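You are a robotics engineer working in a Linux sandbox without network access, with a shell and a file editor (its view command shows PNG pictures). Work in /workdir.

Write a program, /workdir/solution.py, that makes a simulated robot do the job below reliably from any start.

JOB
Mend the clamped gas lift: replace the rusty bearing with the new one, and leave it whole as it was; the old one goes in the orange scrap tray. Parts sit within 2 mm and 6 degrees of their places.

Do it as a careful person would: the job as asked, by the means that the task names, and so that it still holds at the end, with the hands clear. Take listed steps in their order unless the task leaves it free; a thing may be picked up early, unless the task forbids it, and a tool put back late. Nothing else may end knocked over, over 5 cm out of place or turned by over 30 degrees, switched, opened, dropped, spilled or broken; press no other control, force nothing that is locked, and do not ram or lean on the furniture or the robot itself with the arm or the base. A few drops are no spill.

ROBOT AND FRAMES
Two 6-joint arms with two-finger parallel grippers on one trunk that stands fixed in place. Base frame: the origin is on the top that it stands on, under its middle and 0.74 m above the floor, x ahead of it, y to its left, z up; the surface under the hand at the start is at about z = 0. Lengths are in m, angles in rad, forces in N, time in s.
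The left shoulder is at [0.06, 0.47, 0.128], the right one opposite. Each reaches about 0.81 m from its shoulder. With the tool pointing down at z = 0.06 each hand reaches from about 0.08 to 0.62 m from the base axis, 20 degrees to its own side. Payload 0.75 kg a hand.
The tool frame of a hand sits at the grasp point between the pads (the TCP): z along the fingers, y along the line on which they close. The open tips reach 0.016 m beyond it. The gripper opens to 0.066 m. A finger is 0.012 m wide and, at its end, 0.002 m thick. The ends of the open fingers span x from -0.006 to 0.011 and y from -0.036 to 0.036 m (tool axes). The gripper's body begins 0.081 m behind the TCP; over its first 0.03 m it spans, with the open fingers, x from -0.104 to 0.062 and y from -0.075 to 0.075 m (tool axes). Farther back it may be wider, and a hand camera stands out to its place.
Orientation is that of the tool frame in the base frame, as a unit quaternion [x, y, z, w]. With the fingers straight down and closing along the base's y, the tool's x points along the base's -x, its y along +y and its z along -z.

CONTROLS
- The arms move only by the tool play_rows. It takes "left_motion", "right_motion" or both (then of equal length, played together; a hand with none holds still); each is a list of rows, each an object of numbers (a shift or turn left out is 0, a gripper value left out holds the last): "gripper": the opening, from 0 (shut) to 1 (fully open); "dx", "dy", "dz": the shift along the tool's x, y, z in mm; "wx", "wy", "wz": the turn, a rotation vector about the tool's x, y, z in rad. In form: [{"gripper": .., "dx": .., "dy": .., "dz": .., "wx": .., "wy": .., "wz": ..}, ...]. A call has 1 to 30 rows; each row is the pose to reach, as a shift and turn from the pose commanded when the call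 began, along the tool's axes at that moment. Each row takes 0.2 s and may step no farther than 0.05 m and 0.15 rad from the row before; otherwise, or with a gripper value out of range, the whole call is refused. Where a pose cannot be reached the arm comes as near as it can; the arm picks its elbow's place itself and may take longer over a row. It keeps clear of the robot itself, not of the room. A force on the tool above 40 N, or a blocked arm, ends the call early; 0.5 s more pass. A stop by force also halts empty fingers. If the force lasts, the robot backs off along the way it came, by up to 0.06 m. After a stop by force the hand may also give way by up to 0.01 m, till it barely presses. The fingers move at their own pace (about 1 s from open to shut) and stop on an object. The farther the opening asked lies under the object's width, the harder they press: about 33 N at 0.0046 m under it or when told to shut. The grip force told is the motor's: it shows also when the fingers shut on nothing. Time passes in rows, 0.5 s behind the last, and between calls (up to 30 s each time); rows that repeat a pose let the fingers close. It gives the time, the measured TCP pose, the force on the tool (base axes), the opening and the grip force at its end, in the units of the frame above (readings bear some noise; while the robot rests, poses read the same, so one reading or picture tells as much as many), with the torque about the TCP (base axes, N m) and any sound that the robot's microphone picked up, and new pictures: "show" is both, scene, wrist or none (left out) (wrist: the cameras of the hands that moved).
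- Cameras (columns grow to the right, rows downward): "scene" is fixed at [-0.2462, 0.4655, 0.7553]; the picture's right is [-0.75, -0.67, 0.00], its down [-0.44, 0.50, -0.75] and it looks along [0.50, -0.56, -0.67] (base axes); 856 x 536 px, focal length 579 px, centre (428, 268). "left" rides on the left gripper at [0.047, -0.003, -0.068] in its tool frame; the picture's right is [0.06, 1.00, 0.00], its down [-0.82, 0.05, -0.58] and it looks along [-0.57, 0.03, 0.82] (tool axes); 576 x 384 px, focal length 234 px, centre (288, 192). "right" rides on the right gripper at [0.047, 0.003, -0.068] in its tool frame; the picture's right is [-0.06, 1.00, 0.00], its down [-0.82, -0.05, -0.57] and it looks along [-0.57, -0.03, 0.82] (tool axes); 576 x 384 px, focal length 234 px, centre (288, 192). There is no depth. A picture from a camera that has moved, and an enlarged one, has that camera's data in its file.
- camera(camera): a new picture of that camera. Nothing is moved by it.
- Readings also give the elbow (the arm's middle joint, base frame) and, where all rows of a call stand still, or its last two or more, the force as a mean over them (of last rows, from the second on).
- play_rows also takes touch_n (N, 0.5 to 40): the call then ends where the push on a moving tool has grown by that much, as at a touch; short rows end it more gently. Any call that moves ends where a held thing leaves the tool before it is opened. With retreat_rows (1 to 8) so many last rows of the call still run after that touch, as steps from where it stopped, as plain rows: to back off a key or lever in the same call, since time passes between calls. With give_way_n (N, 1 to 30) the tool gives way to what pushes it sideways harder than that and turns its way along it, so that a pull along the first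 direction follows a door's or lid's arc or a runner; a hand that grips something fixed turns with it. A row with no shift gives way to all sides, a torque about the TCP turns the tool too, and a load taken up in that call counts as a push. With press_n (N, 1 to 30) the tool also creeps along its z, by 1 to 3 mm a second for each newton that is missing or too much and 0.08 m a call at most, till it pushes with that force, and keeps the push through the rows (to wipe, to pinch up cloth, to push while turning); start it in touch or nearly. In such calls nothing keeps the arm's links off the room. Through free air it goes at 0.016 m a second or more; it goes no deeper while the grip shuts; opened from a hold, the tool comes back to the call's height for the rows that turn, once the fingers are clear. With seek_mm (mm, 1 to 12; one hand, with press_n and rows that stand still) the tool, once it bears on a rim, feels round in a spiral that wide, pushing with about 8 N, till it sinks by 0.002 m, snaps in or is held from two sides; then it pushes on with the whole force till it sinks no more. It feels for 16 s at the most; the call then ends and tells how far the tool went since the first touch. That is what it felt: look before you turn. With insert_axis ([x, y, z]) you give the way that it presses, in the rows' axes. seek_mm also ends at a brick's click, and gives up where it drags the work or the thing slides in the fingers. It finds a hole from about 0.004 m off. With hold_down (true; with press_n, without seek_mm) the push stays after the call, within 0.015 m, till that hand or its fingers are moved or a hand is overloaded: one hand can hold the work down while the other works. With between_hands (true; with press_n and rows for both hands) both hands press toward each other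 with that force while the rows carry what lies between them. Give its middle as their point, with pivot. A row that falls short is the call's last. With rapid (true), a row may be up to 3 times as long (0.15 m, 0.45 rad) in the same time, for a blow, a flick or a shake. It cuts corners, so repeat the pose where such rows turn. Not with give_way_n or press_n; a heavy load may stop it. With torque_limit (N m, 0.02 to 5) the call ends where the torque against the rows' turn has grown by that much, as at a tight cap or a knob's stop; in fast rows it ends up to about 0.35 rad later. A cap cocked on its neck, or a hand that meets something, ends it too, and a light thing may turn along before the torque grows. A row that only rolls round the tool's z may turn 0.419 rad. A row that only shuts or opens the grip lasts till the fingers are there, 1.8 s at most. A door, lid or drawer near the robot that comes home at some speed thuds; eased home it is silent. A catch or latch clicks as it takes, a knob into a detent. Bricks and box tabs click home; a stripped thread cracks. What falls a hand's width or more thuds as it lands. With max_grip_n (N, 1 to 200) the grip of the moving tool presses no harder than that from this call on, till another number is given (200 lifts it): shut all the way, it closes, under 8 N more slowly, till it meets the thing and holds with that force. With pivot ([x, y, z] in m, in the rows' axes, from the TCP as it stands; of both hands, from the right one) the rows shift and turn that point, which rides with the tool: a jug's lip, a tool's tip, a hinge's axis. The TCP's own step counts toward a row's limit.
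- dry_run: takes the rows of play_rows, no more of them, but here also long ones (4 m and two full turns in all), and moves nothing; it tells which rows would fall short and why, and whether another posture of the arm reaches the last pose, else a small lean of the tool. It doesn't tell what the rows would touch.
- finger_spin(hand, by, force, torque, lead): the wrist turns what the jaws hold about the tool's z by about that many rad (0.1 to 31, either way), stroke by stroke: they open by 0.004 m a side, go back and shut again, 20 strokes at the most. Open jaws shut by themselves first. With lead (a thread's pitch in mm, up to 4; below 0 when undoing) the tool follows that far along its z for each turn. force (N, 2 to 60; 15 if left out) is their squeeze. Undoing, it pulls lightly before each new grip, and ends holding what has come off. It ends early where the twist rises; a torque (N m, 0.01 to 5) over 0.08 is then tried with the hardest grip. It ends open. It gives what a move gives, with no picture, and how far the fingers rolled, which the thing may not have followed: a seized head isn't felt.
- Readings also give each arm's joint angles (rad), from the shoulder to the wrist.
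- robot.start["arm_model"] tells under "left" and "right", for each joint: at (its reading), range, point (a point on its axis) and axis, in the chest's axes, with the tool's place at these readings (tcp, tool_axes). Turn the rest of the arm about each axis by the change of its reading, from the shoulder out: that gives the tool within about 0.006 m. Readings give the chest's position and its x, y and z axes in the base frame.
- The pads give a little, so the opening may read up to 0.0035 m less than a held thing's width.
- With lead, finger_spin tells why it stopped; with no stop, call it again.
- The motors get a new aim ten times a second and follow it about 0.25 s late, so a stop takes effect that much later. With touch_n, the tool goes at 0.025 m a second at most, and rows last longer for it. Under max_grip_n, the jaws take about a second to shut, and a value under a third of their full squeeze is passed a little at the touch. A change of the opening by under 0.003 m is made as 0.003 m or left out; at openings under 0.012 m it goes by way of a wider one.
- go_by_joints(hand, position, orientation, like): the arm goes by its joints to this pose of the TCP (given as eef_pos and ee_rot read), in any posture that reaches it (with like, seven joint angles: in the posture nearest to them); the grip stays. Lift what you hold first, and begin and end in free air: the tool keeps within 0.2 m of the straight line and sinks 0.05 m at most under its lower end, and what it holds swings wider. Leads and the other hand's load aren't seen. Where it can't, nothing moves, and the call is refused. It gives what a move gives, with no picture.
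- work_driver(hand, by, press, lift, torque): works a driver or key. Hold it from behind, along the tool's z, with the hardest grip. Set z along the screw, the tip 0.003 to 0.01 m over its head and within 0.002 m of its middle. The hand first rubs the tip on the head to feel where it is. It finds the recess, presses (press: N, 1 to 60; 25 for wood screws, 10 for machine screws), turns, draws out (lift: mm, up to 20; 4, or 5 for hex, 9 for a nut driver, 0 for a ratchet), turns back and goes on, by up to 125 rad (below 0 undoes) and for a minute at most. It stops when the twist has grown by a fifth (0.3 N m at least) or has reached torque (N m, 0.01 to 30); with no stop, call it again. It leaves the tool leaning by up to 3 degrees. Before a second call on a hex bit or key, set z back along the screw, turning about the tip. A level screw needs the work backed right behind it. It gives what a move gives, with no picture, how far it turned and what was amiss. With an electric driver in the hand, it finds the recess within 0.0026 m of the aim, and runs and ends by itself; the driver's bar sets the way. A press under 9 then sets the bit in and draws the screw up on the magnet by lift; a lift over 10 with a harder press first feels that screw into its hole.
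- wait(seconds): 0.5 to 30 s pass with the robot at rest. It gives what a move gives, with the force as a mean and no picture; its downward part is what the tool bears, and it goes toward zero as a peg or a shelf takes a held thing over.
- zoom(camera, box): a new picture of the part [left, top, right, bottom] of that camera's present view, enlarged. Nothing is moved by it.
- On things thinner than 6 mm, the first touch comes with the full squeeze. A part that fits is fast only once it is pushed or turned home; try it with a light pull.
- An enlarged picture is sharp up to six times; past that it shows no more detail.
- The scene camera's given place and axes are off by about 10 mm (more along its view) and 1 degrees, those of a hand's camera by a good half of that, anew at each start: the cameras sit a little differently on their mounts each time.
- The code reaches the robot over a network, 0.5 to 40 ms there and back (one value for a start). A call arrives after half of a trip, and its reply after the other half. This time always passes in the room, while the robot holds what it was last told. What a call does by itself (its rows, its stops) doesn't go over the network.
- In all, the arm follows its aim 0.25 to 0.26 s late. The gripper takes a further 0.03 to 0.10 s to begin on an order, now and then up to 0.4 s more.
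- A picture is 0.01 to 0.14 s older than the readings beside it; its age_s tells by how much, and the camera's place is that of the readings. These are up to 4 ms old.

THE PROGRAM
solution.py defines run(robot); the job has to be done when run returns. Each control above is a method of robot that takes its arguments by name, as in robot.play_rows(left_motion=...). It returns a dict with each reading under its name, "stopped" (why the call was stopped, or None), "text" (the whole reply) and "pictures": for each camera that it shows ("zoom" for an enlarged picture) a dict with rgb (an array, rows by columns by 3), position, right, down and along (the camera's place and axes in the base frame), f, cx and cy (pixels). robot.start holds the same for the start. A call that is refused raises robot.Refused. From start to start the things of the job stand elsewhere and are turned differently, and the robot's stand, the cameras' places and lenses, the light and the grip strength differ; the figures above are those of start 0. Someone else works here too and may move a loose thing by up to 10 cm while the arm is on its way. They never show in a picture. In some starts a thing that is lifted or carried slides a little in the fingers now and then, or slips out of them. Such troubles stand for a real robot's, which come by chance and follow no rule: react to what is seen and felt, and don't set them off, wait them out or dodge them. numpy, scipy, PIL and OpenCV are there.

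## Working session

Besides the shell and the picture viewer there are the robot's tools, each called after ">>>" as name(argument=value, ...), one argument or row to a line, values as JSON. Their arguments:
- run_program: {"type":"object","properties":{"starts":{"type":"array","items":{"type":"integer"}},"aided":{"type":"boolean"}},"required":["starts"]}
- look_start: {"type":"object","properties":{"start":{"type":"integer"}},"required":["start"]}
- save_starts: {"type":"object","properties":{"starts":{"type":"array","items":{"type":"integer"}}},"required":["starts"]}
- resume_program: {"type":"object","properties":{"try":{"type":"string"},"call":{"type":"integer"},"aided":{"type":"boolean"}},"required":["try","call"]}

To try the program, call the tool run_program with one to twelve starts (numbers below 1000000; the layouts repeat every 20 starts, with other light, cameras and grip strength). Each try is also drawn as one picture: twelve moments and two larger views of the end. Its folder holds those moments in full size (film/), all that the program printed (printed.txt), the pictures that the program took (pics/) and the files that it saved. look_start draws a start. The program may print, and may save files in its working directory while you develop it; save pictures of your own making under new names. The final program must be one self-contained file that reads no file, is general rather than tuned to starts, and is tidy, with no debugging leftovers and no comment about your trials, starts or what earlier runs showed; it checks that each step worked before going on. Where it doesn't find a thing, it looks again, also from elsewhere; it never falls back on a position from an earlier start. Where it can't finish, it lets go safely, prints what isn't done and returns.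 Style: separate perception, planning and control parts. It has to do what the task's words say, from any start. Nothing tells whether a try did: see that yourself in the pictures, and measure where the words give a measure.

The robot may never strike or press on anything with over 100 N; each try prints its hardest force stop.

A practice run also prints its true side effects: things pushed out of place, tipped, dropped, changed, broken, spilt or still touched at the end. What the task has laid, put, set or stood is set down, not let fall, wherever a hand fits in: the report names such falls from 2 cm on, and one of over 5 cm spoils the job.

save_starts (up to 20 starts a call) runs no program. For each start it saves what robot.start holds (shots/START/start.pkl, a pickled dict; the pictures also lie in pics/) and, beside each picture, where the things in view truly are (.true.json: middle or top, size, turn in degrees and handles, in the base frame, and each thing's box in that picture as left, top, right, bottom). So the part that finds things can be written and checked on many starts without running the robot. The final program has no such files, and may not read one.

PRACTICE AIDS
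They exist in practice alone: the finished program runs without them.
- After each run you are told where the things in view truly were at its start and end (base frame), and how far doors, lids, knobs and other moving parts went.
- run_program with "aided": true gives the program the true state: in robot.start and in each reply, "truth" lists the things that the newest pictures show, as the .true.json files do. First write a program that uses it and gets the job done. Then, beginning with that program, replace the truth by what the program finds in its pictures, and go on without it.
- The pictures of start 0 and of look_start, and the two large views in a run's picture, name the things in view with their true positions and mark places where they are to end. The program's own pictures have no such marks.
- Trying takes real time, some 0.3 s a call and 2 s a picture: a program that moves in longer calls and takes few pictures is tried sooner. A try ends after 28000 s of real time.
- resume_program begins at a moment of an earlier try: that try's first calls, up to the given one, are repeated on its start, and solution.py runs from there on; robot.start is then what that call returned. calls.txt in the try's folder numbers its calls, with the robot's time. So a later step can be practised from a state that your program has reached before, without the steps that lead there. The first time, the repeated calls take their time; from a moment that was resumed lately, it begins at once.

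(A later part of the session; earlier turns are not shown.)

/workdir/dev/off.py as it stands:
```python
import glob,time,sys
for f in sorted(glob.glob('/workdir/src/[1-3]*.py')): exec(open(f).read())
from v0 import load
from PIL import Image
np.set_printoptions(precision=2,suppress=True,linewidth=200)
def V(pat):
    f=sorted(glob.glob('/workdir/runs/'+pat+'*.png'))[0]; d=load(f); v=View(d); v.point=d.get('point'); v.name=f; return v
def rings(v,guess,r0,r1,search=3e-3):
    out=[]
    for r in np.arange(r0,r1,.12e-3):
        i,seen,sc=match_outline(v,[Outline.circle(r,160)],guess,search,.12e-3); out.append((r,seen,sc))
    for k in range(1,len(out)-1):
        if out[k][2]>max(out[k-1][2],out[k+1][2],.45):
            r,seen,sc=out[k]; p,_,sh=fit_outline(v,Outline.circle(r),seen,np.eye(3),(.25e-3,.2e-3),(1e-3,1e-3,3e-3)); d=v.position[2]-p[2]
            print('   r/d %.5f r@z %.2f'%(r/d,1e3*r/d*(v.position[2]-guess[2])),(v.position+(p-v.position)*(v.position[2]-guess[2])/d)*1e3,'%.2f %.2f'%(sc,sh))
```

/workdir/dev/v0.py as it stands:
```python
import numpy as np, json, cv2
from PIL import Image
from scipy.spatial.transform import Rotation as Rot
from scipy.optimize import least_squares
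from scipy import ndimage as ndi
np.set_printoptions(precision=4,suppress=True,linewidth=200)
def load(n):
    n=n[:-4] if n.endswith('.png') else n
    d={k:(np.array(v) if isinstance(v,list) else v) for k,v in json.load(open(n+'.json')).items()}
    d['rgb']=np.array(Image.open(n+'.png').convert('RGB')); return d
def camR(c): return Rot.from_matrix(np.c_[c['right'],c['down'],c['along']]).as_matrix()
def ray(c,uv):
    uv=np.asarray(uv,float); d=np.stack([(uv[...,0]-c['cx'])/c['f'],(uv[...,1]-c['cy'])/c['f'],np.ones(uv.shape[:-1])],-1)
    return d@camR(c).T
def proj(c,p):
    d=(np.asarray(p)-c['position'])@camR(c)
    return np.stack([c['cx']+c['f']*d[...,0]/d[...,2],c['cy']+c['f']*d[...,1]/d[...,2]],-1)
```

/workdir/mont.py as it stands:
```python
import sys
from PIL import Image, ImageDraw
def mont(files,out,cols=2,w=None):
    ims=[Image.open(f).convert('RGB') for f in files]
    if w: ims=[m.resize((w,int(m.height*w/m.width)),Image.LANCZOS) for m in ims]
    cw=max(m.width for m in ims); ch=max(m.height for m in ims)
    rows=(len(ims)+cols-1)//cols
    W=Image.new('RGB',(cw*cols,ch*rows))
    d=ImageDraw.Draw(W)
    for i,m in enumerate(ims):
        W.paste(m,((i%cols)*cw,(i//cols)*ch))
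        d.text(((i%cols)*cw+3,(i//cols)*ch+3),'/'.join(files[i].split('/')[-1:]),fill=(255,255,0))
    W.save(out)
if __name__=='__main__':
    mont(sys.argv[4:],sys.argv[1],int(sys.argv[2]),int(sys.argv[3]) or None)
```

View /tmp/m.png

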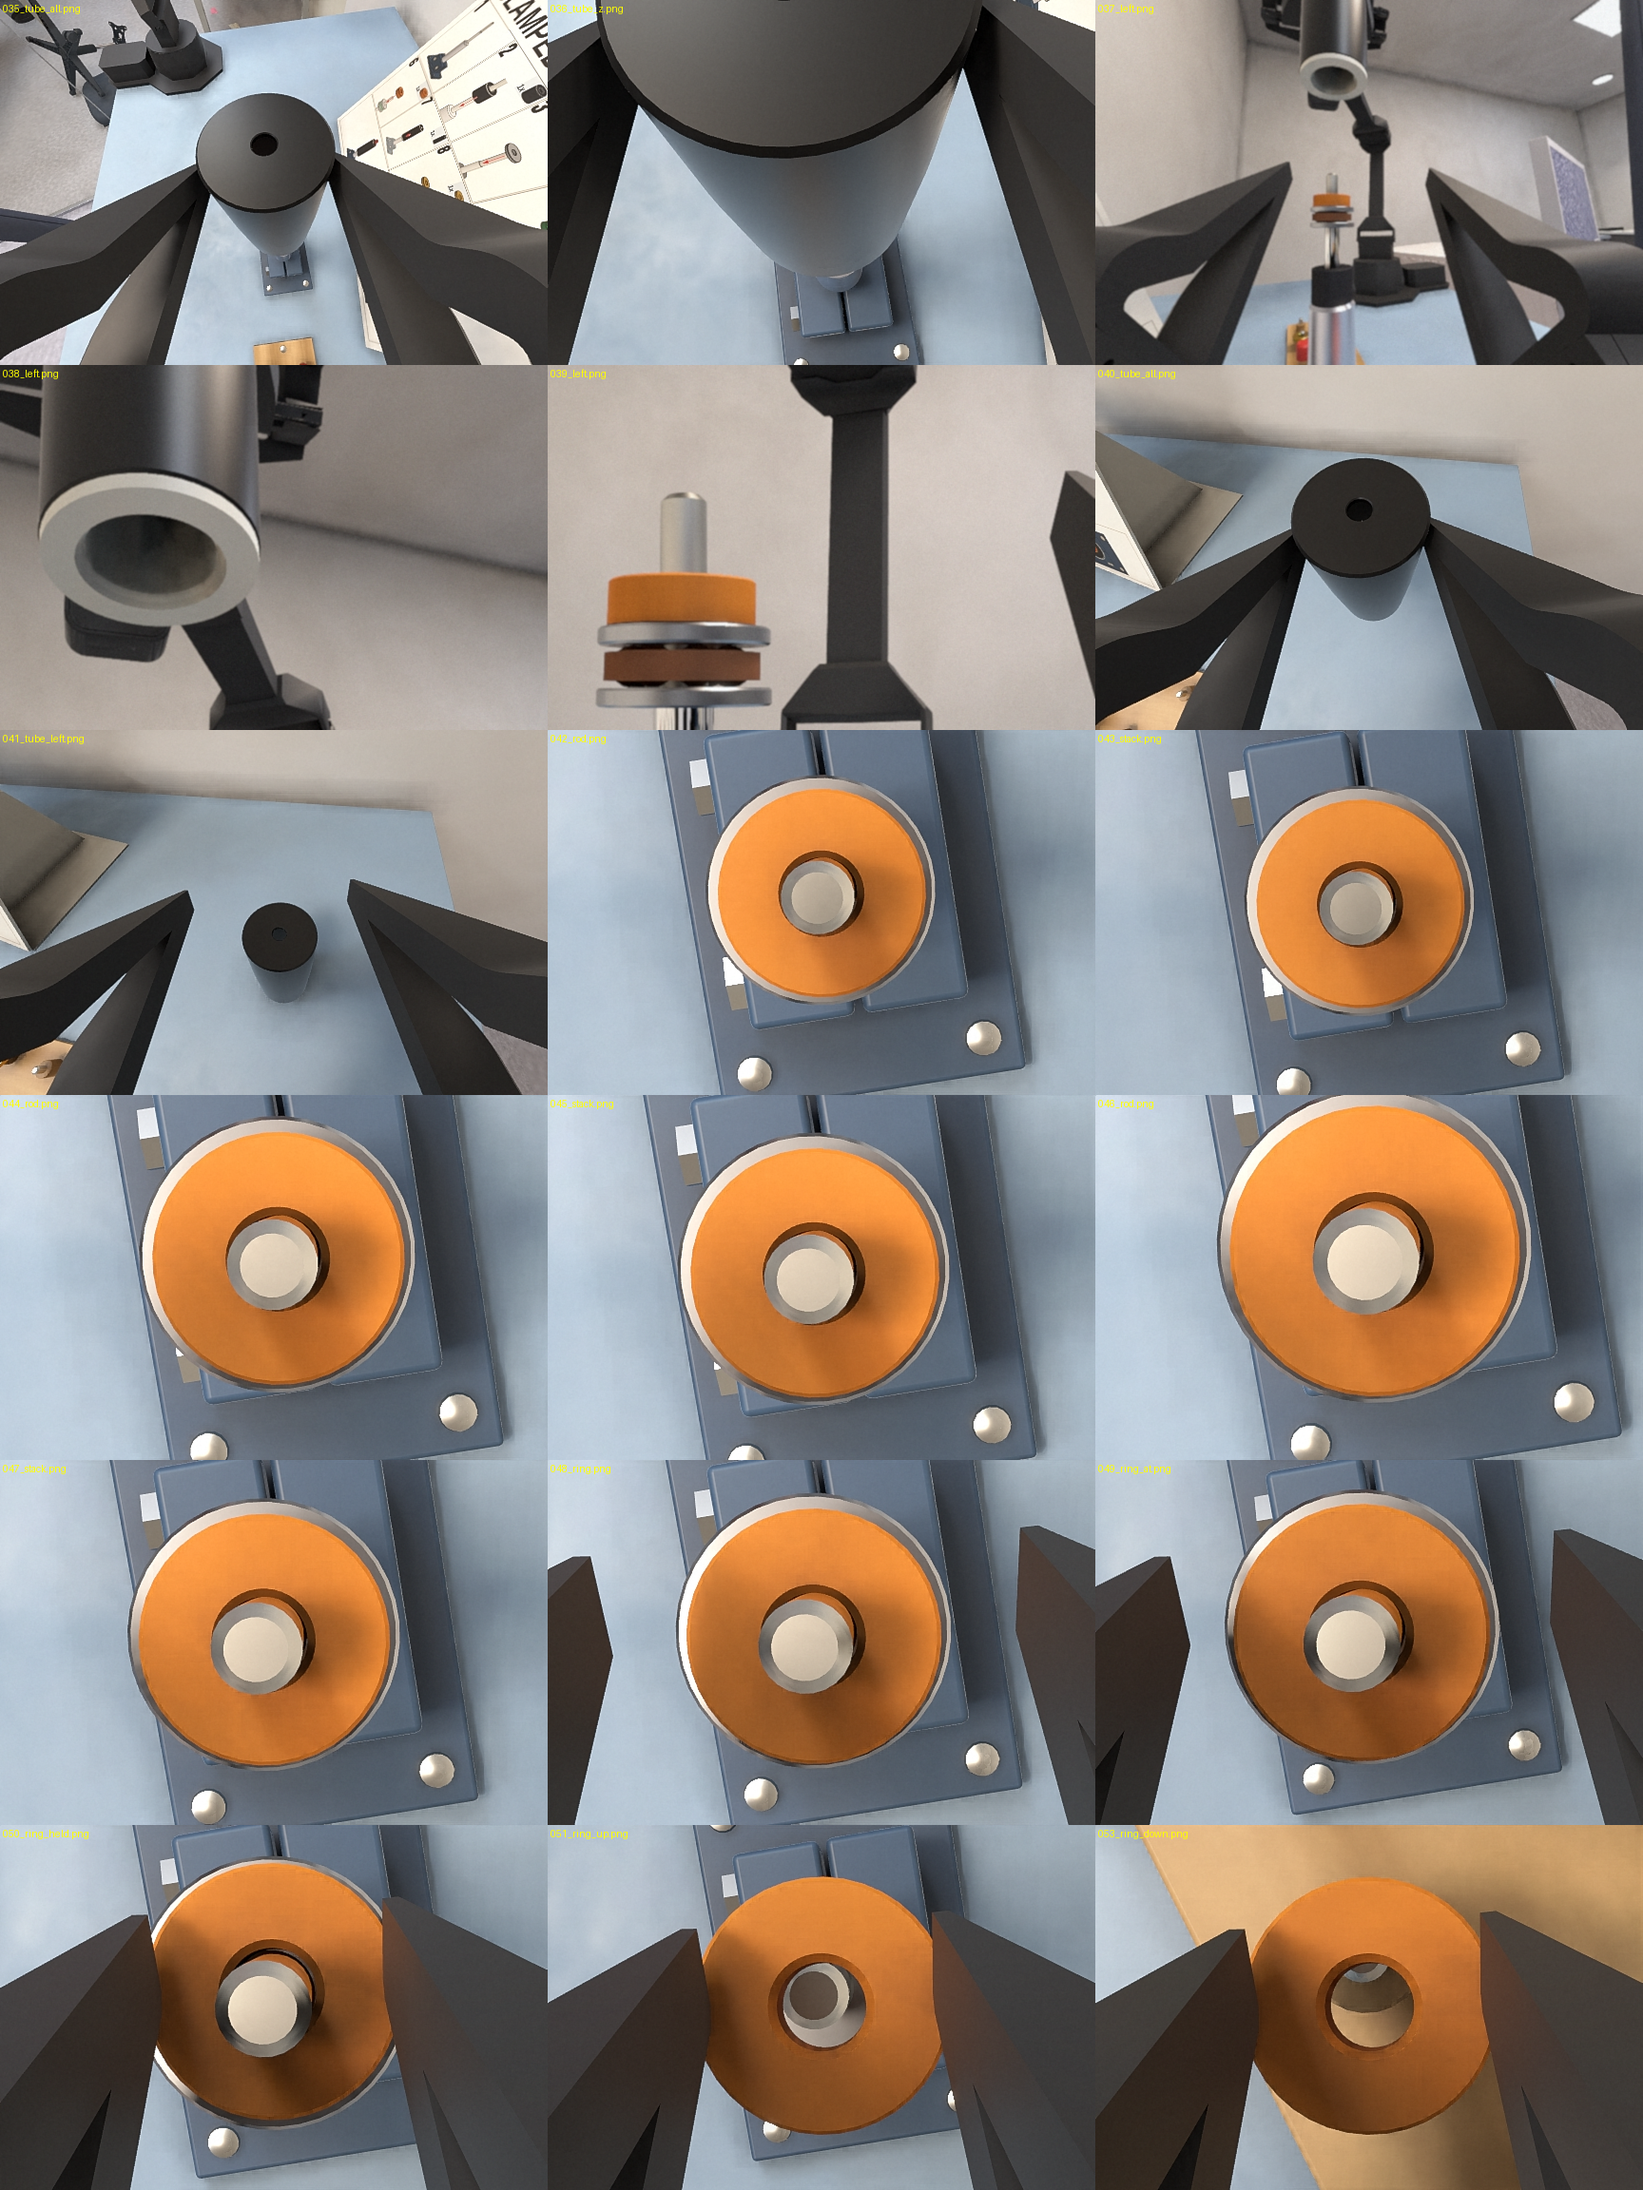

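```bash
cd /workdir; R=runs/012_start2; python3 mont.py /tmp/m.png 3 500 $R/055*.png $R/059*.png $R/06[2-8]*.png $R/07[023]*.png; grep -n "circle\|T \|held\|grip" $R/printed.txt | tail -70
```

```text
45: circle brass_up [249.5 -50.8 222.6] d [ 0.1 -1.   1.6] from pt [0.1 1.  3. ] 0.66 0.73
46:held [ 1.6  0.1 -0.8] [ 2.3 -0.  -2.1]
48: circle brass_over [ 251.3 -262.9   30.2] d [ 0.1 -1.  -0.4] from pt [0.3 1.  2.8] 0.63 0.71
50: circle brass_down [ 252.4 -261.3   19.2] d [-0.2 -1.  -0.4] from pt [0.3 1.  2.8] 0.63 0.71
51: circle brass_left [ 253.3 -261.7   19.2] d [1.7 0.  0.6] from pt [  0.6   1.6 -26.4] 0.88 1.0
53: circle rod [249.  -49.7 203. ] d [-0.2  0.4 -4.1] from pt [ -1.    1.7 -47.7] 0.62 0.51
54: circle tube [248.6 -49.7 189.8] d [-0.3  0.4 -0.6] from pt [ -1.4   1.7 -60.9] 0.8 0.97
56: circle rod [248.9 -50.2 202.6] d [-0.3 -0.  -4.5] from pt [ -0.2   1.6 -14.5] 0.63 0.51
57: circle tube [248.5 -50.2 189.6] d [-0.4 -0.  -0.7] from pt [ -0.6   1.6 -27.6] 0.79 0.96
58: circle tube [244.4 -49.2 186.4] d [-4.1  0.9 -3.2] from pt [ -5.5   0.1 -41.8] 0.89 0.78
60: circle tube [243.9 -49.4 186.3] d [-0.4 -0.2 -0.1] from pt [ -1.4   0.4 -11.3] 0.87 0.82
62: circle tube_at [243.1 -49.6 186.2] d [-0.8 -0.1 -0.1] from pt [-0.7  1.4 23.9] 0.9 0.93
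63:grip tube 47.7 32.9 F [-0.8 -1.4  0.1] moved [-1.1  0.  -1.3]
64: circle tube_held [242.9 -49.5 186.7] d [-0.1  0.1  0.5] from pt [-0.1  1.1 23.9] 0.88 0.94
68: circle tube_up [245.8 -47.7 341.8] d [ 0.3 -1.3 -0.5] from pt [-0.   1.1 23.9] 0.9 0.92
69:held [ 21.1  -0.2 -11.3] [ 21.   -0.2 -11.4]
70:     T rubber bumper [0.25, -0.05, 0.135] [0.026, 0.026, 0.02] 0 [0.125, 0.145]
71:     T thrust washer [0.25, -0.05, 0.171] [0.029, 0.029, 0.003] 2 [0.169, 0.174]
72:     T new bearing [0.205, -0.21, 0.022] [0.026, 0.025, 0.007] 0 [0.018, 0.025]
73:     T thrust washer [0.25, -0.05, 0.181] [0.029, 0.029, 0.003] 2 [0.179, 0.184]
74:     T cushion ring [0.25, -0.05, 0.187] [0.025, 0.025, 0.008] 2 [0.182, 0.192]
75:     T outer tube [0.248, -0.048, 0.336] [0.05, 0.049, 0.121] 0 [0.275, 0.397]
76:     T brass washer [0.256, -0.26, 0.02] [0.024, 0.024, 0.004] 0 [0.018, 0.022]
77:     T retaining cap [0.255, -0.21, 0.026] [0.019, 0.018, 0.016] 0 [0.018, 0.034]
78:     T rusty bearing [0.25, -0.05, 0.176] [0.026, 0.025, 0.007] 2 [0.172, 0.181]
82: circle rod [249.1 -49.8 202.6] d [-0.1  0.4 -4.4] from pt [ -0.6   0.9 -49.1] 0.62 0.46
84: circle rod [248.9 -50.2 202.6] d [-0.3  0.  -4.5] from pt [ -0.2   1.8 -20.9] 0.61 0.49
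86: circle rod [249.  -50.2 202.5] d [-0.2 -0.  -4.6] from pt [-0.7  1.  -3.7] 0.76 0.46
87:     T rubber bumper [0.25, -0.05, 0.135] [0.026, 0.026, 0.02] 0 [0.125, 0.145]
88:     T thrust washer [0.25, -0.05, 0.171] [0.029, 0.029, 0.003] 2 [0.169, 0.174]
89:     T new bearing [0.205, -0.21, 0.022] [0.026, 0.025, 0.007] 0 [0.018, 0.025]
90:     T thrust washer [0.25, -0.05, 0.181] [0.029, 0.029, 0.003] 2 [0.179, 0.184]
91:     T cushion ring [0.25, -0.05, 0.187] [0.025, 0.025, 0.008] 2 [0.182, 0.192]
92:     T outer tube [0.374, -0.507, 0.061] [0.05, 0.049, 0.121] 0 [0.0, 0.121]
93:     T brass washer [0.256, -0.26, 0.02] [0.024, 0.024, 0.004] 0 [0.018, 0.022]
94:     T retaining cap [0.255, -0.21, 0.026] [0.019, 0.018, 0.016] 0 [0.018, 0.034]
95:     T rusty bearing [0.25, -0.05, 0.176] [0.026, 0.025, 0.007] 2 [0.172, 0.181]
97: circle ring [249.3 -50.2 190.9] d [ 0.1 -0.   4.9] from pt [-0.2  0.9 -6.8] 0.77 0.79
99: circle ring_at [248.9 -50.3 190.9] d [-0.4 -0.1 -0. ] from pt [-0.4  1.1  5. ] 0.88 0.8
100:grip ring 21.7 32.6 F [1.3 2.  2.6] moved [-0.7  0.4  0.2]
101: circle ring_held [249.1 -49.8 190.6] d [ 0.2  0.5 -0.3] from pt [0.3 1.4 4.8] 0.63 0.73
105: circle ring_up [250.7 -50.4 223.8] d [ 0.2 -0.9  0.1] from pt [0.3 1.4 4.8] 0.67 0.73
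106:held [ 3.6  0.2 -3.5] [ 3.6  0.2 -3.5]
108: circle ring_over [ 203.1 -263.9   40.5] d [ 0.5 -0.9  0.2] from pt [0.6 1.3 4.7] 0.65 0.73
110: circle ring_down [ 202.1 -266.    39. ] d [ 0.2 -0.9  0.2] from pt [0.7 1.3 4.8] 0.64 0.72
111: circle ring_left [ 201.3 -264.9   25.9] d [-0.9 -2.9  2.9] from pt [  1.7   4.1 -36.7] 0.14 0.2
113: circle rod [248.9 -50.  199.2] d [-0.3  0.2 -2.9] from pt [ -0.3   1.9 -59.6] 0.63 0.54
115: circle rod [248.9 -50.3 202.3] d [-0.3 -0.1  0.3] from pt [  0.1   1.2 -23.4] 0.54 0.48
117: circle rod [249.1 -50.3 201.8] d [-0.1 -0.1 -0.3] from pt [ 0.1  1.2 -8.2] 0.58 0.45
119: circle steel [248.3 -50.5 178.1] d [-0.9 -0.3  0. ] from pt [ -1.    1.  -11.7] 0.82 0.86
121: circle steel_at [248.4 -50.9 178.2] d [ 0.1 -0.5  0.2] from pt [-0.2  1.   5.7] 0.8 0.85
122:grip steel 25.7 33.5 F [-0.7 -2.2  2.1] moved [-0.1  0.3 -0.1]
123: circle steel_held [248.7 -50.9 178.7] d [0.3 0.1 0.4] from pt [0.  0.9 6.2] 0.64 0.72
127: circle steel_up [250.  -49.3 212.9] d [ 0.3 -0.9 -0.2] from pt [0.1 1.  6.2] 0.65 0.75
128:held [ 3.8 -0.1 -5. ] [ 3.8 -0.1 -5. ]
130: circle steel_over [ 252.  -314.6   35.6] d [ 0.4 -1.  -0.1] from pt [0.3 0.9 6.2] 0.68 0.74
132: circle steel_down [ 251.5 -314.    24.2] d [-0.1 -1.  -0. ] from pt [0.3 0.9 6.2] 0.69 0.78
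133: circle steel_left [ 251.2 -313.4   19.9] d [ 0.2 -0.1  2.5] from pt [ -1.4   1.1 -27.6] 0.87 1.0
135: circle rod [249.  -49.7 202.4] d [-0.2  0.5  0.3] from pt [ -0.6   1.4 -46.2] 0.5 0.5
137: circle rod [249.  -50.1 202.5] d [-0.2  0.1  0.4] from pt [ -1.    0.4 -21.9] 0.61 0.5
139: circle rod [249.1 -50.3 202.3] d [-0.1 -0.1  0.3] from pt [-0.8  1.5 -4.3] 0.68 0.49
140:     T rubber bumper [0.25, -0.05, 0.135] [0.026, 0.026, 0.02] 0 [0.125, 0.145]
141:     T thrust washer [0.25, -0.05, 0.171] [0.029, 0.029, 0.003] 1 [0.17, 0.173]
142:     T new bearing [0.205, -0.21, 0.022] [0.026, 0.025, 0.007] 0 [0.018, 0.025]
143:     T thrust washer [0.255, -0.31, 0.02] [0.029, 0.029, 0.003] 0 [0.018, 0.021]
144:     T cushion ring [0.194, -0.288, 0.01] [0.025, 0.025, 0.008] 180 [0.006, 0.014]
145:     T outer tube [0.374, -0.507, 0.061] [0.05, 0.049, 0.121] 0 [0.0, 0.121]
146:     T brass washer [0.256, -0.26, 0.02] [0.024, 0.024, 0.004] 0 [0.018, 0.022]
147:     T retaining cap [0.255, -0.21, 0.026] [0.019, 0.018, 0.016] 0 [0.018, 0.034]
148:     T rusty bearing [0.25, -0.05, 0.176] [0.026, 0.025, 0.007] 1 [0.173, 0.18]
```

View /tmp/m.png

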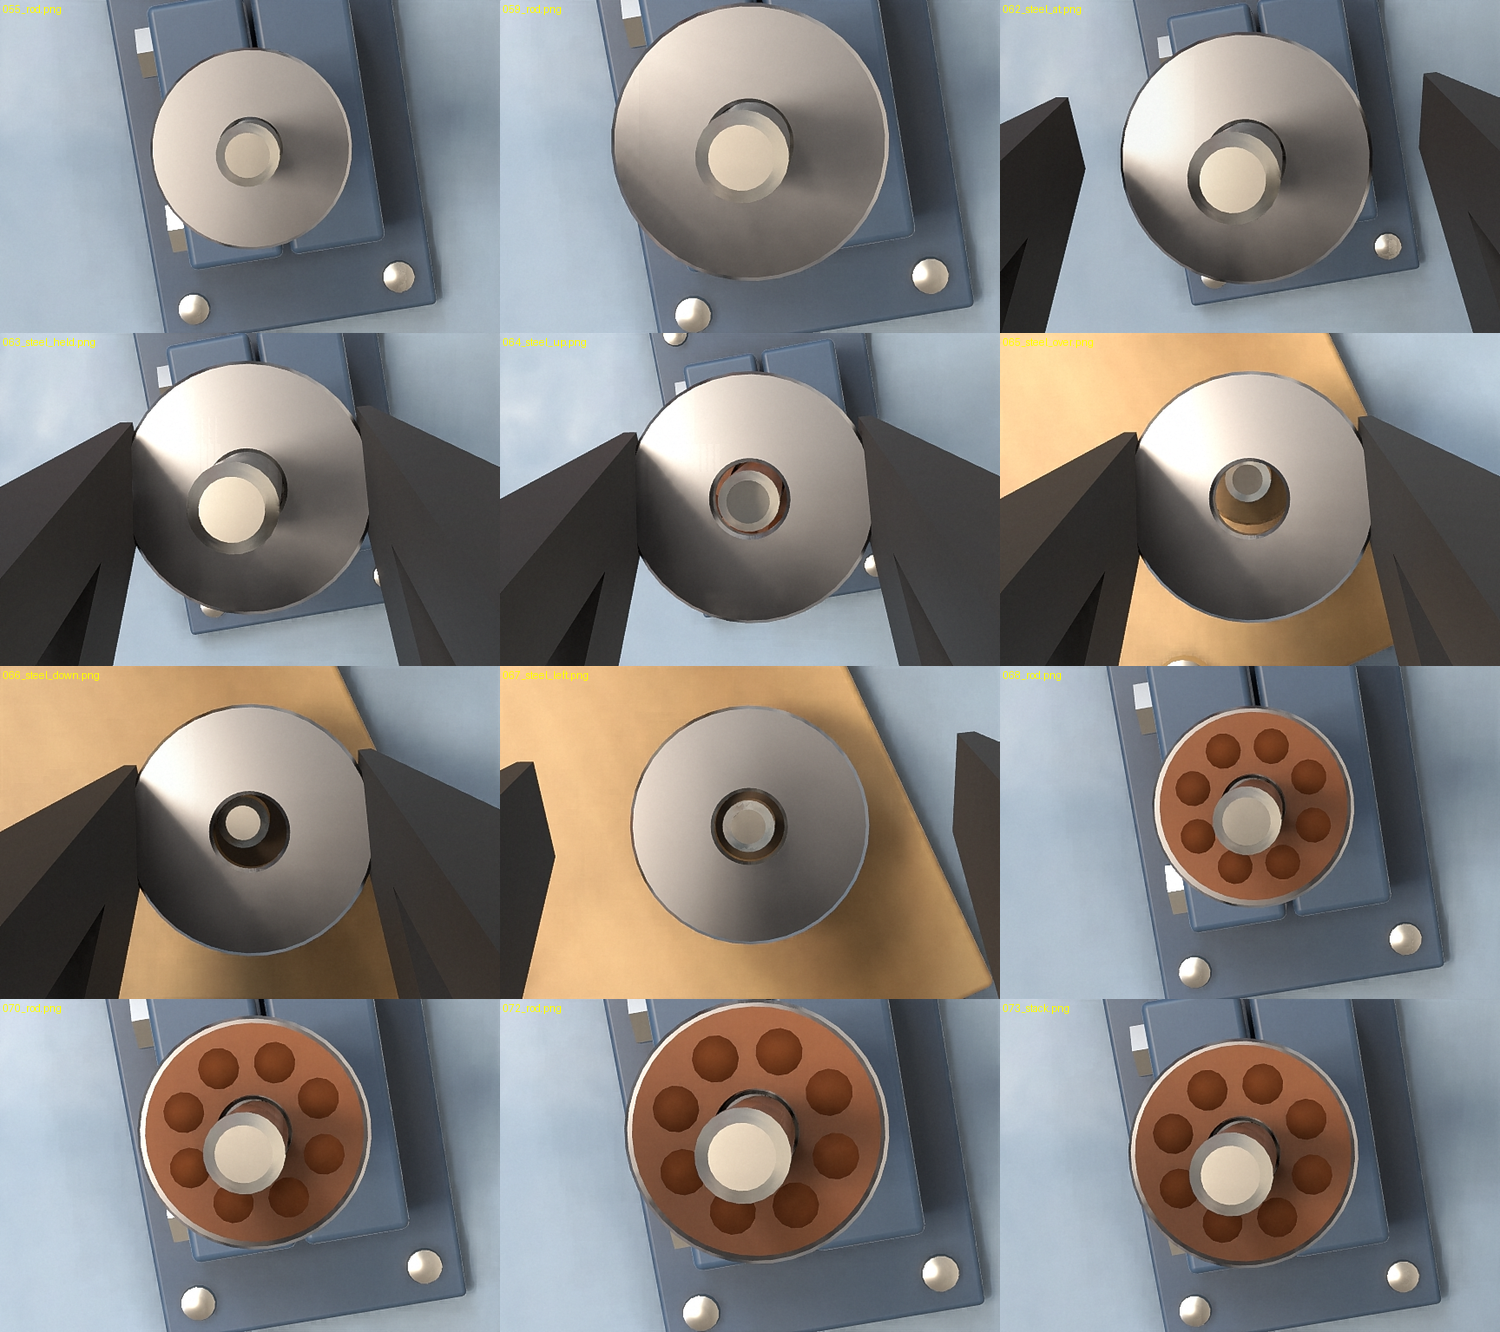

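```bash
cd /workdir/dev; cat > a13.py <<'E'
from off import *
for grp,z,r0,r1 in [(['042','044','046'],.2025,2.3,4.6),(['055','057','059'],.2025,2.3,4.6),(['068','070','072'],.2025,2.3,4.6),(['043','045','047'],.186,11,14.5),(['056','058','060'],.178,13,15.2),(['069','071','073'],.174,11.5,14.5)]:
    for n in grp:
        v=V('012_start2/'+n); print(n,'cam',v.position*1e3)
        rings(v,np.array([.249,-.050,z]),r0*1e-3,r1*1e-3,2e-3)
for n,z in (('051',4.8),('052',4.8),('064',6.2),('065',6.2),('022',3),('023',3),('034',24)):
    v=V('012_start2/'+n); print(n,'cam',v.position*1e3, v.point*1e3)
    rings(v,v.point+[0,.001,z*1e-3],3e-3,6.5e-3,2e-3)
    rings(v,v.point+[0,.001,z*1e-3],10.5e-3,15e-3,2e-3)
E
python3 a13.py
```

```text
042 cam [254.85 -45.12 347.24]
   r/d 0.01926 r@z 2.79 [249.02 -49.81 202.5 ] 0.60 0.99
   r/d 0.02487 r@z 3.60 [249.56 -49.14 202.5 ] 0.56 0.60
   r/d 0.02751 r@z 3.98 [249.08 -49.77 202.5 ] 0.91 0.88
044 cam [254.33 -45.72 318.94]
   r/d 0.02397 r@z 2.79 [248.85 -50.2  202.5 ] 0.68 0.97
   r/d 0.03095 r@z 3.60 [249.39 -49.49 202.5 ] 0.61 0.56
   r/d 0.03408 r@z 3.97 [248.91 -50.14 202.5 ] 0.92 0.98
046 cam [255.14 -44.93 301.63]
   r/d 0.02821 r@z 2.80 [249.03 -50.26 202.5 ] 0.75 1.00
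   r/d 0.03996 r@z 3.96 [249.1  -50.18 202.5 ] 0.91 0.91
055 cam [255.71 -44.19 354.02]
   r/d 0.01842 r@z 2.79 [248.9  -49.87 202.5 ] 0.68 0.95
   r/d 0.02621 r@z 3.97 [248.96 -49.8  202.5 ] 0.78 0.90
057 cam [255.41 -43.51 320.91]
   r/d 0.02359 r@z 2.79 [248.91 -50.27 202.5 ] 0.66 0.97
   r/d 0.02894 r@z 3.43 [249.56 -50.09 202.5 ] 0.52 0.44
   r/d 0.03346 r@z 3.96 [248.97 -50.19 202.5 ] 0.73 0.95
059 cam [255.61 -43.89 305.22]
   r/d 0.02717 r@z 2.79 [249.12 -50.31 202.5 ] 0.70 0.94
   r/d 0.03325 r@z 3.42 [249.78 -50.19 202.5 ] 0.53 0.46
   r/d 0.03847 r@z 3.95 [249.2  -50.22 202.5 ] 0.66 0.92
068 cam [256.1  -43.1  343.82]
   r/d 0.01973 r@z 2.79 [248.96 -49.7  202.5 ] 0.51 0.97
   r/d 0.02432 r@z 3.44 [249.62 -49.69 202.5 ] 0.46 0.49
   r/d 0.02818 r@z 3.98 [249.02 -49.64 202.5 ] 0.83 0.97
070 cam [256.51 -42.8  319.62]
   r/d 0.02384 r@z 2.79 [249.   -50.13 202.5 ] 0.64 0.97
   r/d 0.02895 r@z 3.39 [249.54 -50.46 202.5 ] 0.52 0.52
   r/d 0.03390 r@z 3.97 [249.07 -50.05 202.5 ] 0.88 1.00
   r/d 0.03812 r@z 4.46 [249.3  -49.56 202.5 ] 0.48 0.39
072 cam [256.31 -43.9  301.83]
   r/d 0.02808 r@z 2.79 [249.11 -50.28 202.5 ] 0.72 1.00
   r/d 0.03399 r@z 3.38 [249.51 -50.75 202.5 ] 0.55 0.47
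   r/d 0.03982 r@z 3.96 [249.19 -50.2  202.5 ] 0.88 0.99
   r/d 0.04544 r@z 4.51 [249.35 -49.6  202.5 ] 0.49 0.30
043 cam [254.85 -45.12 347.25]
   r/d 0.07792 r@z 12.56 [248.9  -49.88 186.  ] 0.90 1.00
   r/d 0.08386 r@z 13.52 [248.7  -49.52 186.  ] 0.87 0.96
   r/d 0.08504 r@z 13.71 [248.93 -49.55 186.  ] 0.84 0.78
045 cam [254.33 -45.72 319.03]
   r/d 0.09454 r@z 12.58 [248.77 -50.31 186.  ] 0.90 1.00
   r/d 0.10070 r@z 13.40 [248.61 -49.91 186.  ] 0.87 0.96
   r/d 0.10215 r@z 13.59 [248.81 -50.01 186.  ] 0.82 0.71
047 cam [255.14 -44.93 301.63]
   r/d 0.10893 r@z 12.60 [248.93 -50.39 186.  ] 0.89 1.00
   r/d 0.11503 r@z 13.30 [248.87 -49.89 186.  ] 0.88 0.77
056 cam [255.71 -44.19 354.02]
   r/d 0.08161 r@z 14.36 [248.61 -50.01 178.  ] 0.86 0.78
058 cam [255.41 -43.51 321.01]
   r/d 0.09916 r@z 14.18 [248.38 -50.4  178.  ] 0.81 0.96
   r/d 0.10055 r@z 14.38 [248.59 -50.51 178.  ] 0.79 0.76
060 cam [255.51 -44.   305.11]
   r/d 0.11158 r@z 14.18 [248.61 -50.38 178.  ] 0.80 0.94
   r/d 0.11316 r@z 14.38 [248.77 -50.54 178.  ] 0.80 0.67
069 cam [256.1  -43.1  343.82]
   r/d 0.07698 r@z 13.07 [248.73 -49.16 174.  ] 0.84 1.00
   r/d 0.08066 r@z 13.70 [248.59 -49.28 174.  ] 0.87 0.96
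071 cam [256.51 -42.8  319.62]
   r/d 0.08986 r@z 13.09 [248.76 -49.57 174.  ] 0.82 1.00
   r/d 0.09154 r@z 13.33 [249.01 -49.7  174.  ] 0.81 0.65
   r/d 0.09361 r@z 13.63 [248.69 -49.63 174.  ] 0.89 0.99
073 cam [256.31 -43.9  301.83]
   r/d 0.10236 r@z 13.08 [248.86 -49.76 174.  ] 0.83 1.00
   r/d 0.10408 r@z 13.30 [249.09 -49.87 174.  ] 0.83 0.70
   r/d 0.10601 r@z 13.55 [248.82 -49.81 174.  ] 0.88 0.97
051 cam [255.84 -45.15 314.42] [250.43 -51.78 219.04]
   r/d 0.03443 r@z 3.12 [250.31 -49.23 223.84] 0.68 0.65
   r/d 0.03801 r@z 3.44 [250.09 -48.9  223.84] 0.57 0.51
   r/d 0.04299 r@z 3.89 [251.03 -50.23 223.84] 0.87 0.98
   r/d 0.04903 r@z 4.44 [250.74 -49.75 223.84] 0.64 0.50
   r/d 0.05495 r@z 4.98 [250.68 -50.33 223.84] 0.50 0.89
   r/d 0.13249 r@z 12.00 [250.72 -50.36 223.84] 0.67 0.73
052 cam [ 208.91 -260.39  131.17] [ 202.46 -265.19   35.75]
   r/d 0.03784 r@z 3.43 [ 203.61 -263.22   40.55] 0.49 0.46
   r/d 0.04293 r@z 3.89 [ 203.42 -263.84   40.55] 0.81 0.93
   r/d 0.04584 r@z 4.15 [ 203.1  -263.84   40.55] 0.73 0.92
   r/d 0.04910 r@z 4.45 [ 203.22 -263.29   40.55] 0.58 0.48
   r/d 0.05510 r@z 4.99 [ 203.06 -263.87   40.55] 0.46 0.93
   r/d 0.13233 r@z 11.99 [ 203.09 -263.89   40.55] 0.65 0.73
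064 cam [256.71 -42.03 301.8 ] [249.95 -50.23 206.63]
   r/d 0.03460 r@z 3.08 [250.36 -49.37 212.83] 0.48 0.56
   r/d 0.03991 r@z 3.55 [249.83 -49.42 212.83] 0.77 0.97
   r/d 0.04991 r@z 4.44 [250.   -48.9  212.83] 0.77 0.71
   r/d 0.05285 r@z 4.70 [249.97 -49.22 212.83] 0.82 0.99
   r/d 0.15969 r@z 14.21 [250.01 -49.28 212.83] 0.64 0.75
065 cam [ 259.46 -308.96  124.58] [ 251.69 -315.52   29.36]
   r/d 0.04495 r@z 4.00 [ 252.1  -313.73   35.56] 0.59 0.49
   r/d 0.05049 r@z 4.49 [ 252.03 -314.3    35.56] 0.77 0.62
   r/d 0.05278 r@z 4.70 [ 251.91 -314.53   35.56] 0.78 0.97
   r/d 0.15954 r@z 14.20 [ 251.95 -314.6    35.56] 0.69 0.74
022 cam [254.94 -45.25 315.01] [249.4  -51.78 219.63]
   r/d 0.03515 r@z 3.25 [250.09 -49.28 222.63] 0.85 0.78
   r/d 0.04528 r@z 4.18 [249.45 -50.74 222.63] 0.84 0.78
   r/d 0.05145 r@z 4.75 [249.5  -50.81 222.63] 0.77 1.00
   r/d 0.12898 r@z 11.91 [249.48 -50.79 222.63] 0.66 0.73
023 cam [ 257.88 -259.07  122.84] [ 250.98 -263.86   27.45]
   r/d 0.04560 r@z 4.21 [ 251.33 -262.89   30.45] 0.75 0.73
   r/d 0.04831 r@z 4.46 [ 251.45 -262.64   30.45] 0.73 0.57
   r/d 0.05142 r@z 4.75 [ 251.32 -262.93   30.45] 0.73 0.98
   r/d 0.12680 r@z 11.71 [ 251.21 -263.09   30.45] 0.62 0.67
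   r/d 0.12873 r@z 11.89 [ 251.3  -262.9    30.45] 0.62 0.71
034 cam [247.82 -89.77 404.49] [245.77 -48.8  317.96]
   r/d 0.06181 r@z 3.87 [245.85 -48.73 341.96] 0.70 0.71
   r/d 0.07014 r@z 4.39 [245.77 -48.12 341.96] 0.90 0.84
   r/d 0.07581 r@z 4.74 [245.77 -47.72 341.96] 0.90 1.00
```

```bash
cd /workdir; python3 mont.py /tmp/m.png 4 500 $(for i in $(seq 0 19); do echo shots/$i/pics/000_scene.png; done); grep -h "settle\|skew" runs/012_start2/printed.txt | head -40
```

```text
skew [1.8203 2.7269 0.    ]
skew [ 1.7673  2.6714 -0.0004]
skew [ 1.0595  3.1034 -0.0235]
skew [ 1.4343  3.6148 -0.0181]
   settle 6 miss [-0.5  0.4  0.4] bias [-3.3  1.   1.9]
   settle 1 miss [ 0.4 -0.2 -0.8] bias [-3.1  0.9  1.7]
   settle 8 miss [0.1 0.7 0.9] bias [-2.8  2.5  4. ]
   settle 1 miss [ 0.6  0.5 -0.3] bias [-3.   1.1  1.6]
   settle 1 miss [ 0.4 -0.2 -0.1] bias [-2.8  1.   1.5]
   settle 3 miss [0.4 0.1 0. ] bias [-3.4  1.8  2.8]
   settle 2 miss [-0.8  0.4 -0.7] bias [-3.3  1.4  1.6]
   settle 2 miss [0.4 0.6 0.6] bias [-3.   1.8  2.2]
   settle 2 miss [-0.7 -0.3  0.6] bias [-3.5  1.6  2.4]
   settle 8 miss [0.3 0.5 1.7] bias [-3.7  2.1  4.7]
   settle 2 miss [ 1.1 -0.6  0.2] bias [-3.1  1.8  4.4]
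   settle 1 miss [-0.1 -0.4 -1.6] bias [-2.9  0.9  1.1]
   settle 1 miss [0.1 1.  1.3] bias [-2.8  1.2  1.5]
   settle 2 miss [-0.3  0.1  1.9] bias [-3.1  0.9  2.1]
   settle 1 miss [0.2 0.1 0.2] bias [-3.   0.9  2.2]
   settle 1 miss [ 0.2 -0.3 -0.4] bias [-2.9  0.8  2. ]
   settle 8 miss [-0.4  1.  -5.3] bias [-5.1  3.2 -3.6]
   settle 8 miss [-0.   0.8 -8.7] bias [-5.2  4.5 -6. ]
   settle 7 miss [ 0.6  0.1 -0.6] bias [ -6.1   5.4 -11.8]
   settle 1 miss [ 0.7  0.3 -1.9] bias [ -5.9   5.5 -12.4]
   settle 5 miss [0.1 0.3 0.2] bias [ -5.4   6.8 -14.1]
   settle 4 miss [ 0.2 -0.3 -0. ] bias [ -4.7   6.4 -15.7]
   settle 8 miss [-0.4  0.4 -6.3] bias [ -1.7   9.6 -11.6]
   settle 3 miss [-0.3  0.2  1.5] bias [ -4.8   6.4 -13.4]
   settle 4 miss [-0.5 -0.7  0.9] bias [ -5.6   5.1 -13.8]
   settle 1 miss [-0.2  0.7  1.5] bias [ -5.7   5.3 -13.4]
```

View /tmp/m.png

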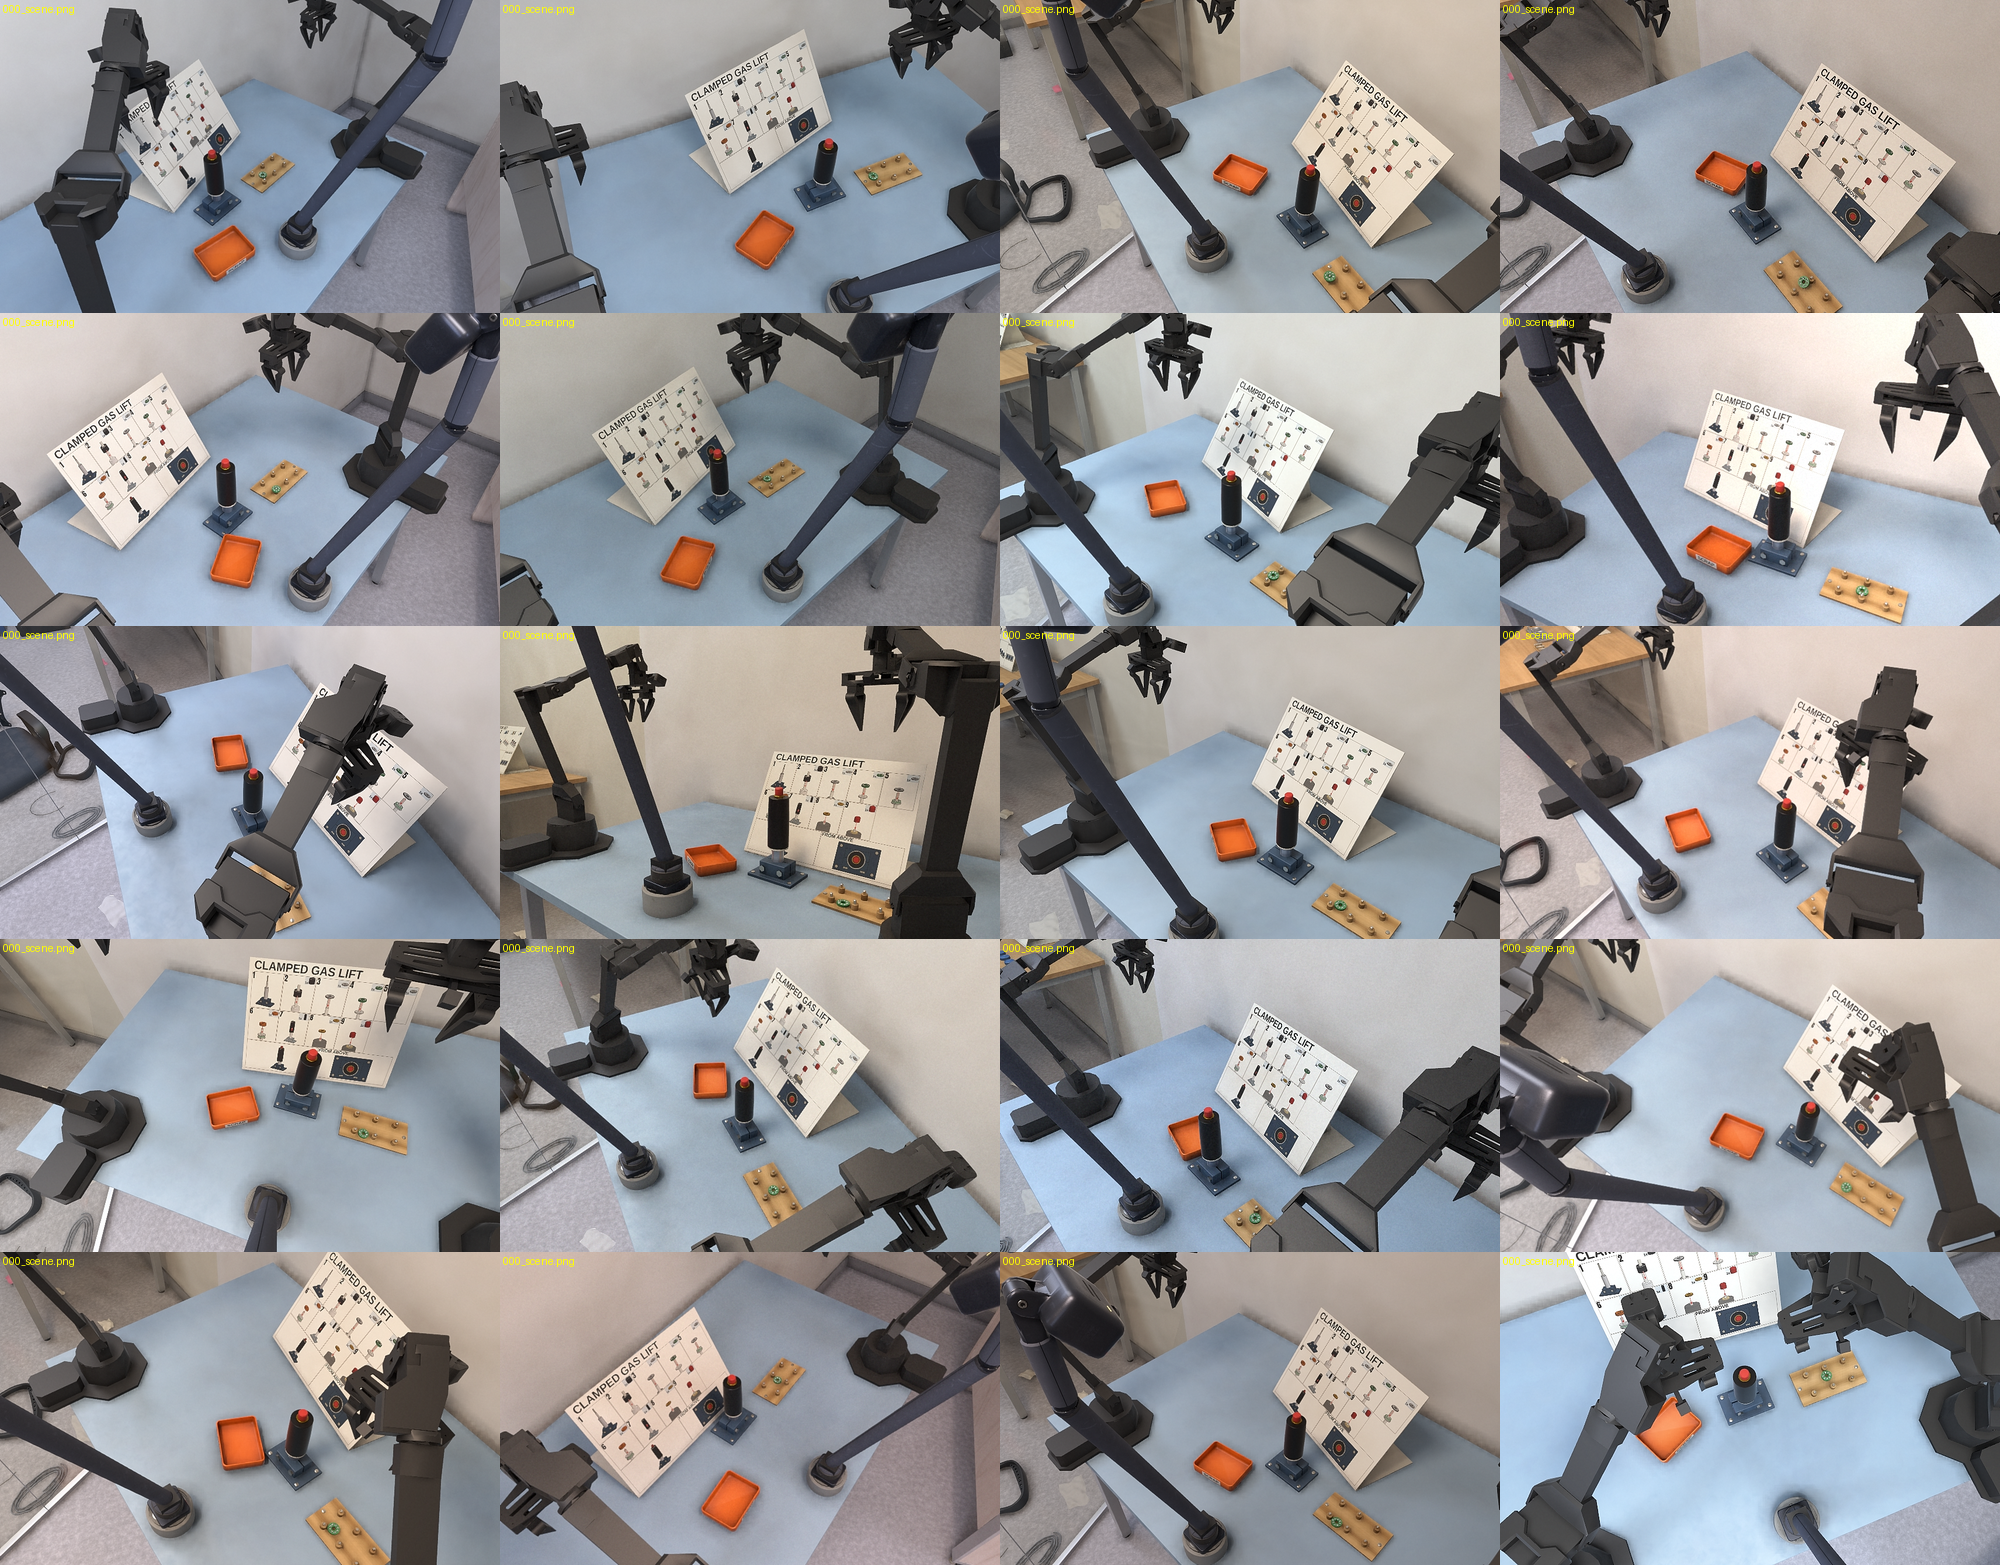

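```bash
cd /workdir; python3 mont.py /tmp/m.png 5 400 $(for i in 0 1 3 7 9 12 14 17 18 19; do echo shots/$i/pics/000_left.png shots/$i/pics/000_right.png; done); python3 - <<'E'
import pickle,numpy as np
for i in range(20):
    s=pickle.load(open(f'/workdir/shots/{i}/start.pkl','rb'))
    print(i,np.round(s['left_eef_pos'],3),np.round(s['right_eef_pos'],3),np.round(s['chest position'],3),np.round(s['pictures']['scene']['position'],2),round(s['pictures']['scene']['f']),round(s['pictures']['right']['f']),round(s['pictures']['left']['f']))
E
```

```text
0 [0.3   0.188 0.365] [ 0.3   -0.47   0.325] [-0.     0.     0.128] [-0.25  0.47  0.76] 579 234 234
1 [0.301 0.47  0.361] [ 0.298 -0.294  0.366] [-0.    -0.     0.128] [-0.24  0.32  0.95] 718 234 234
2 [0.301 0.47  0.325] [ 0.301 -0.47   0.325] [0.    0.    0.128] [-0.23 -0.56  0.87] 728 234 234
3 [0.3   0.471 0.325] [ 0.301 -0.47   0.325] [-0.     0.     0.128] [-0.1  -0.52  0.92] 731 234 234
4 [0.301 0.47  0.362] [ 0.267 -0.233  0.366] [-0.    -0.     0.128] [-0.24  0.5   0.88] 730 234 234
5 [0.301 0.47  0.36 ] [ 0.3   -0.187  0.365] [0.    0.    0.128] [-0.34  0.41  0.86] 657 234 234
6 [0.3   0.188 0.365] [ 0.3   -0.47   0.325] [-0.     0.     0.128] [-0.28 -0.6   0.76] 736 234 234
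7 [0.301 0.47  0.362] [ 0.238 -0.345  0.367] [0.    0.    0.128] [-0.45 -0.39  0.73] 733 234 234
8 [0.301 0.47  0.362] [ 0.303 -0.288  0.366] [0.    0.    0.128] [ 0.02 -0.59  0.86] 631 234 234
9 [0.301 0.47  0.36 ] [ 0.285 -0.306  0.366] [-0.     0.     0.128] [-0.48 -0.57  0.4 ] 667 234 234
10 [0.3   0.47  0.325] [ 0.3   -0.47   0.325] [-0.     0.     0.128] [-0.35 -0.46  0.76] 736 234 234
11 [0.301 0.47  0.361] [ 0.309 -0.283  0.366] [-0.     0.     0.128] [-0.17 -0.57  0.8 ] 663 234 234
12 [0.301 0.47  0.359] [ 0.259 -0.128  0.364] [ 0.    -0.     0.128] [-0.09  0.03  0.64] 442 234 234
13 [0.265 0.118 0.364] [ 0.301 -0.47   0.325] [0.    0.    0.128] [-0.02 -0.61  0.93] 715 234 234
14 [0.3   0.47  0.326] [ 0.301 -0.47   0.325] [-0.    -0.     0.128] [-0.2  -0.62  0.84] 736 234 234
15 [0.301 0.47  0.361] [ 0.272 -0.227  0.365] [ 0.    -0.     0.128] [-0.16 -0.26  0.96] 639 234 234
16 [0.301 0.47  0.361] [ 0.27  -0.229  0.365] [0.    0.    0.128] [-0.08 -0.38  0.9 ] 736 234 234
17 [0.3   0.47  0.325] [ 0.301 -0.47   0.325] [-0.     0.     0.128] [-0.12  0.5   1.01] 712 234 234
18 [0.3   0.47  0.325] [ 0.3   -0.47   0.325] [ 0.    -0.     0.128] [-0.26 -0.43  0.93] 736 234 234
19 [0.26  0.126 0.364] [ 0.26  -0.126  0.364] [-0.    -0.     0.128] [0.02 0.08 1.01] 730 234 234
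```

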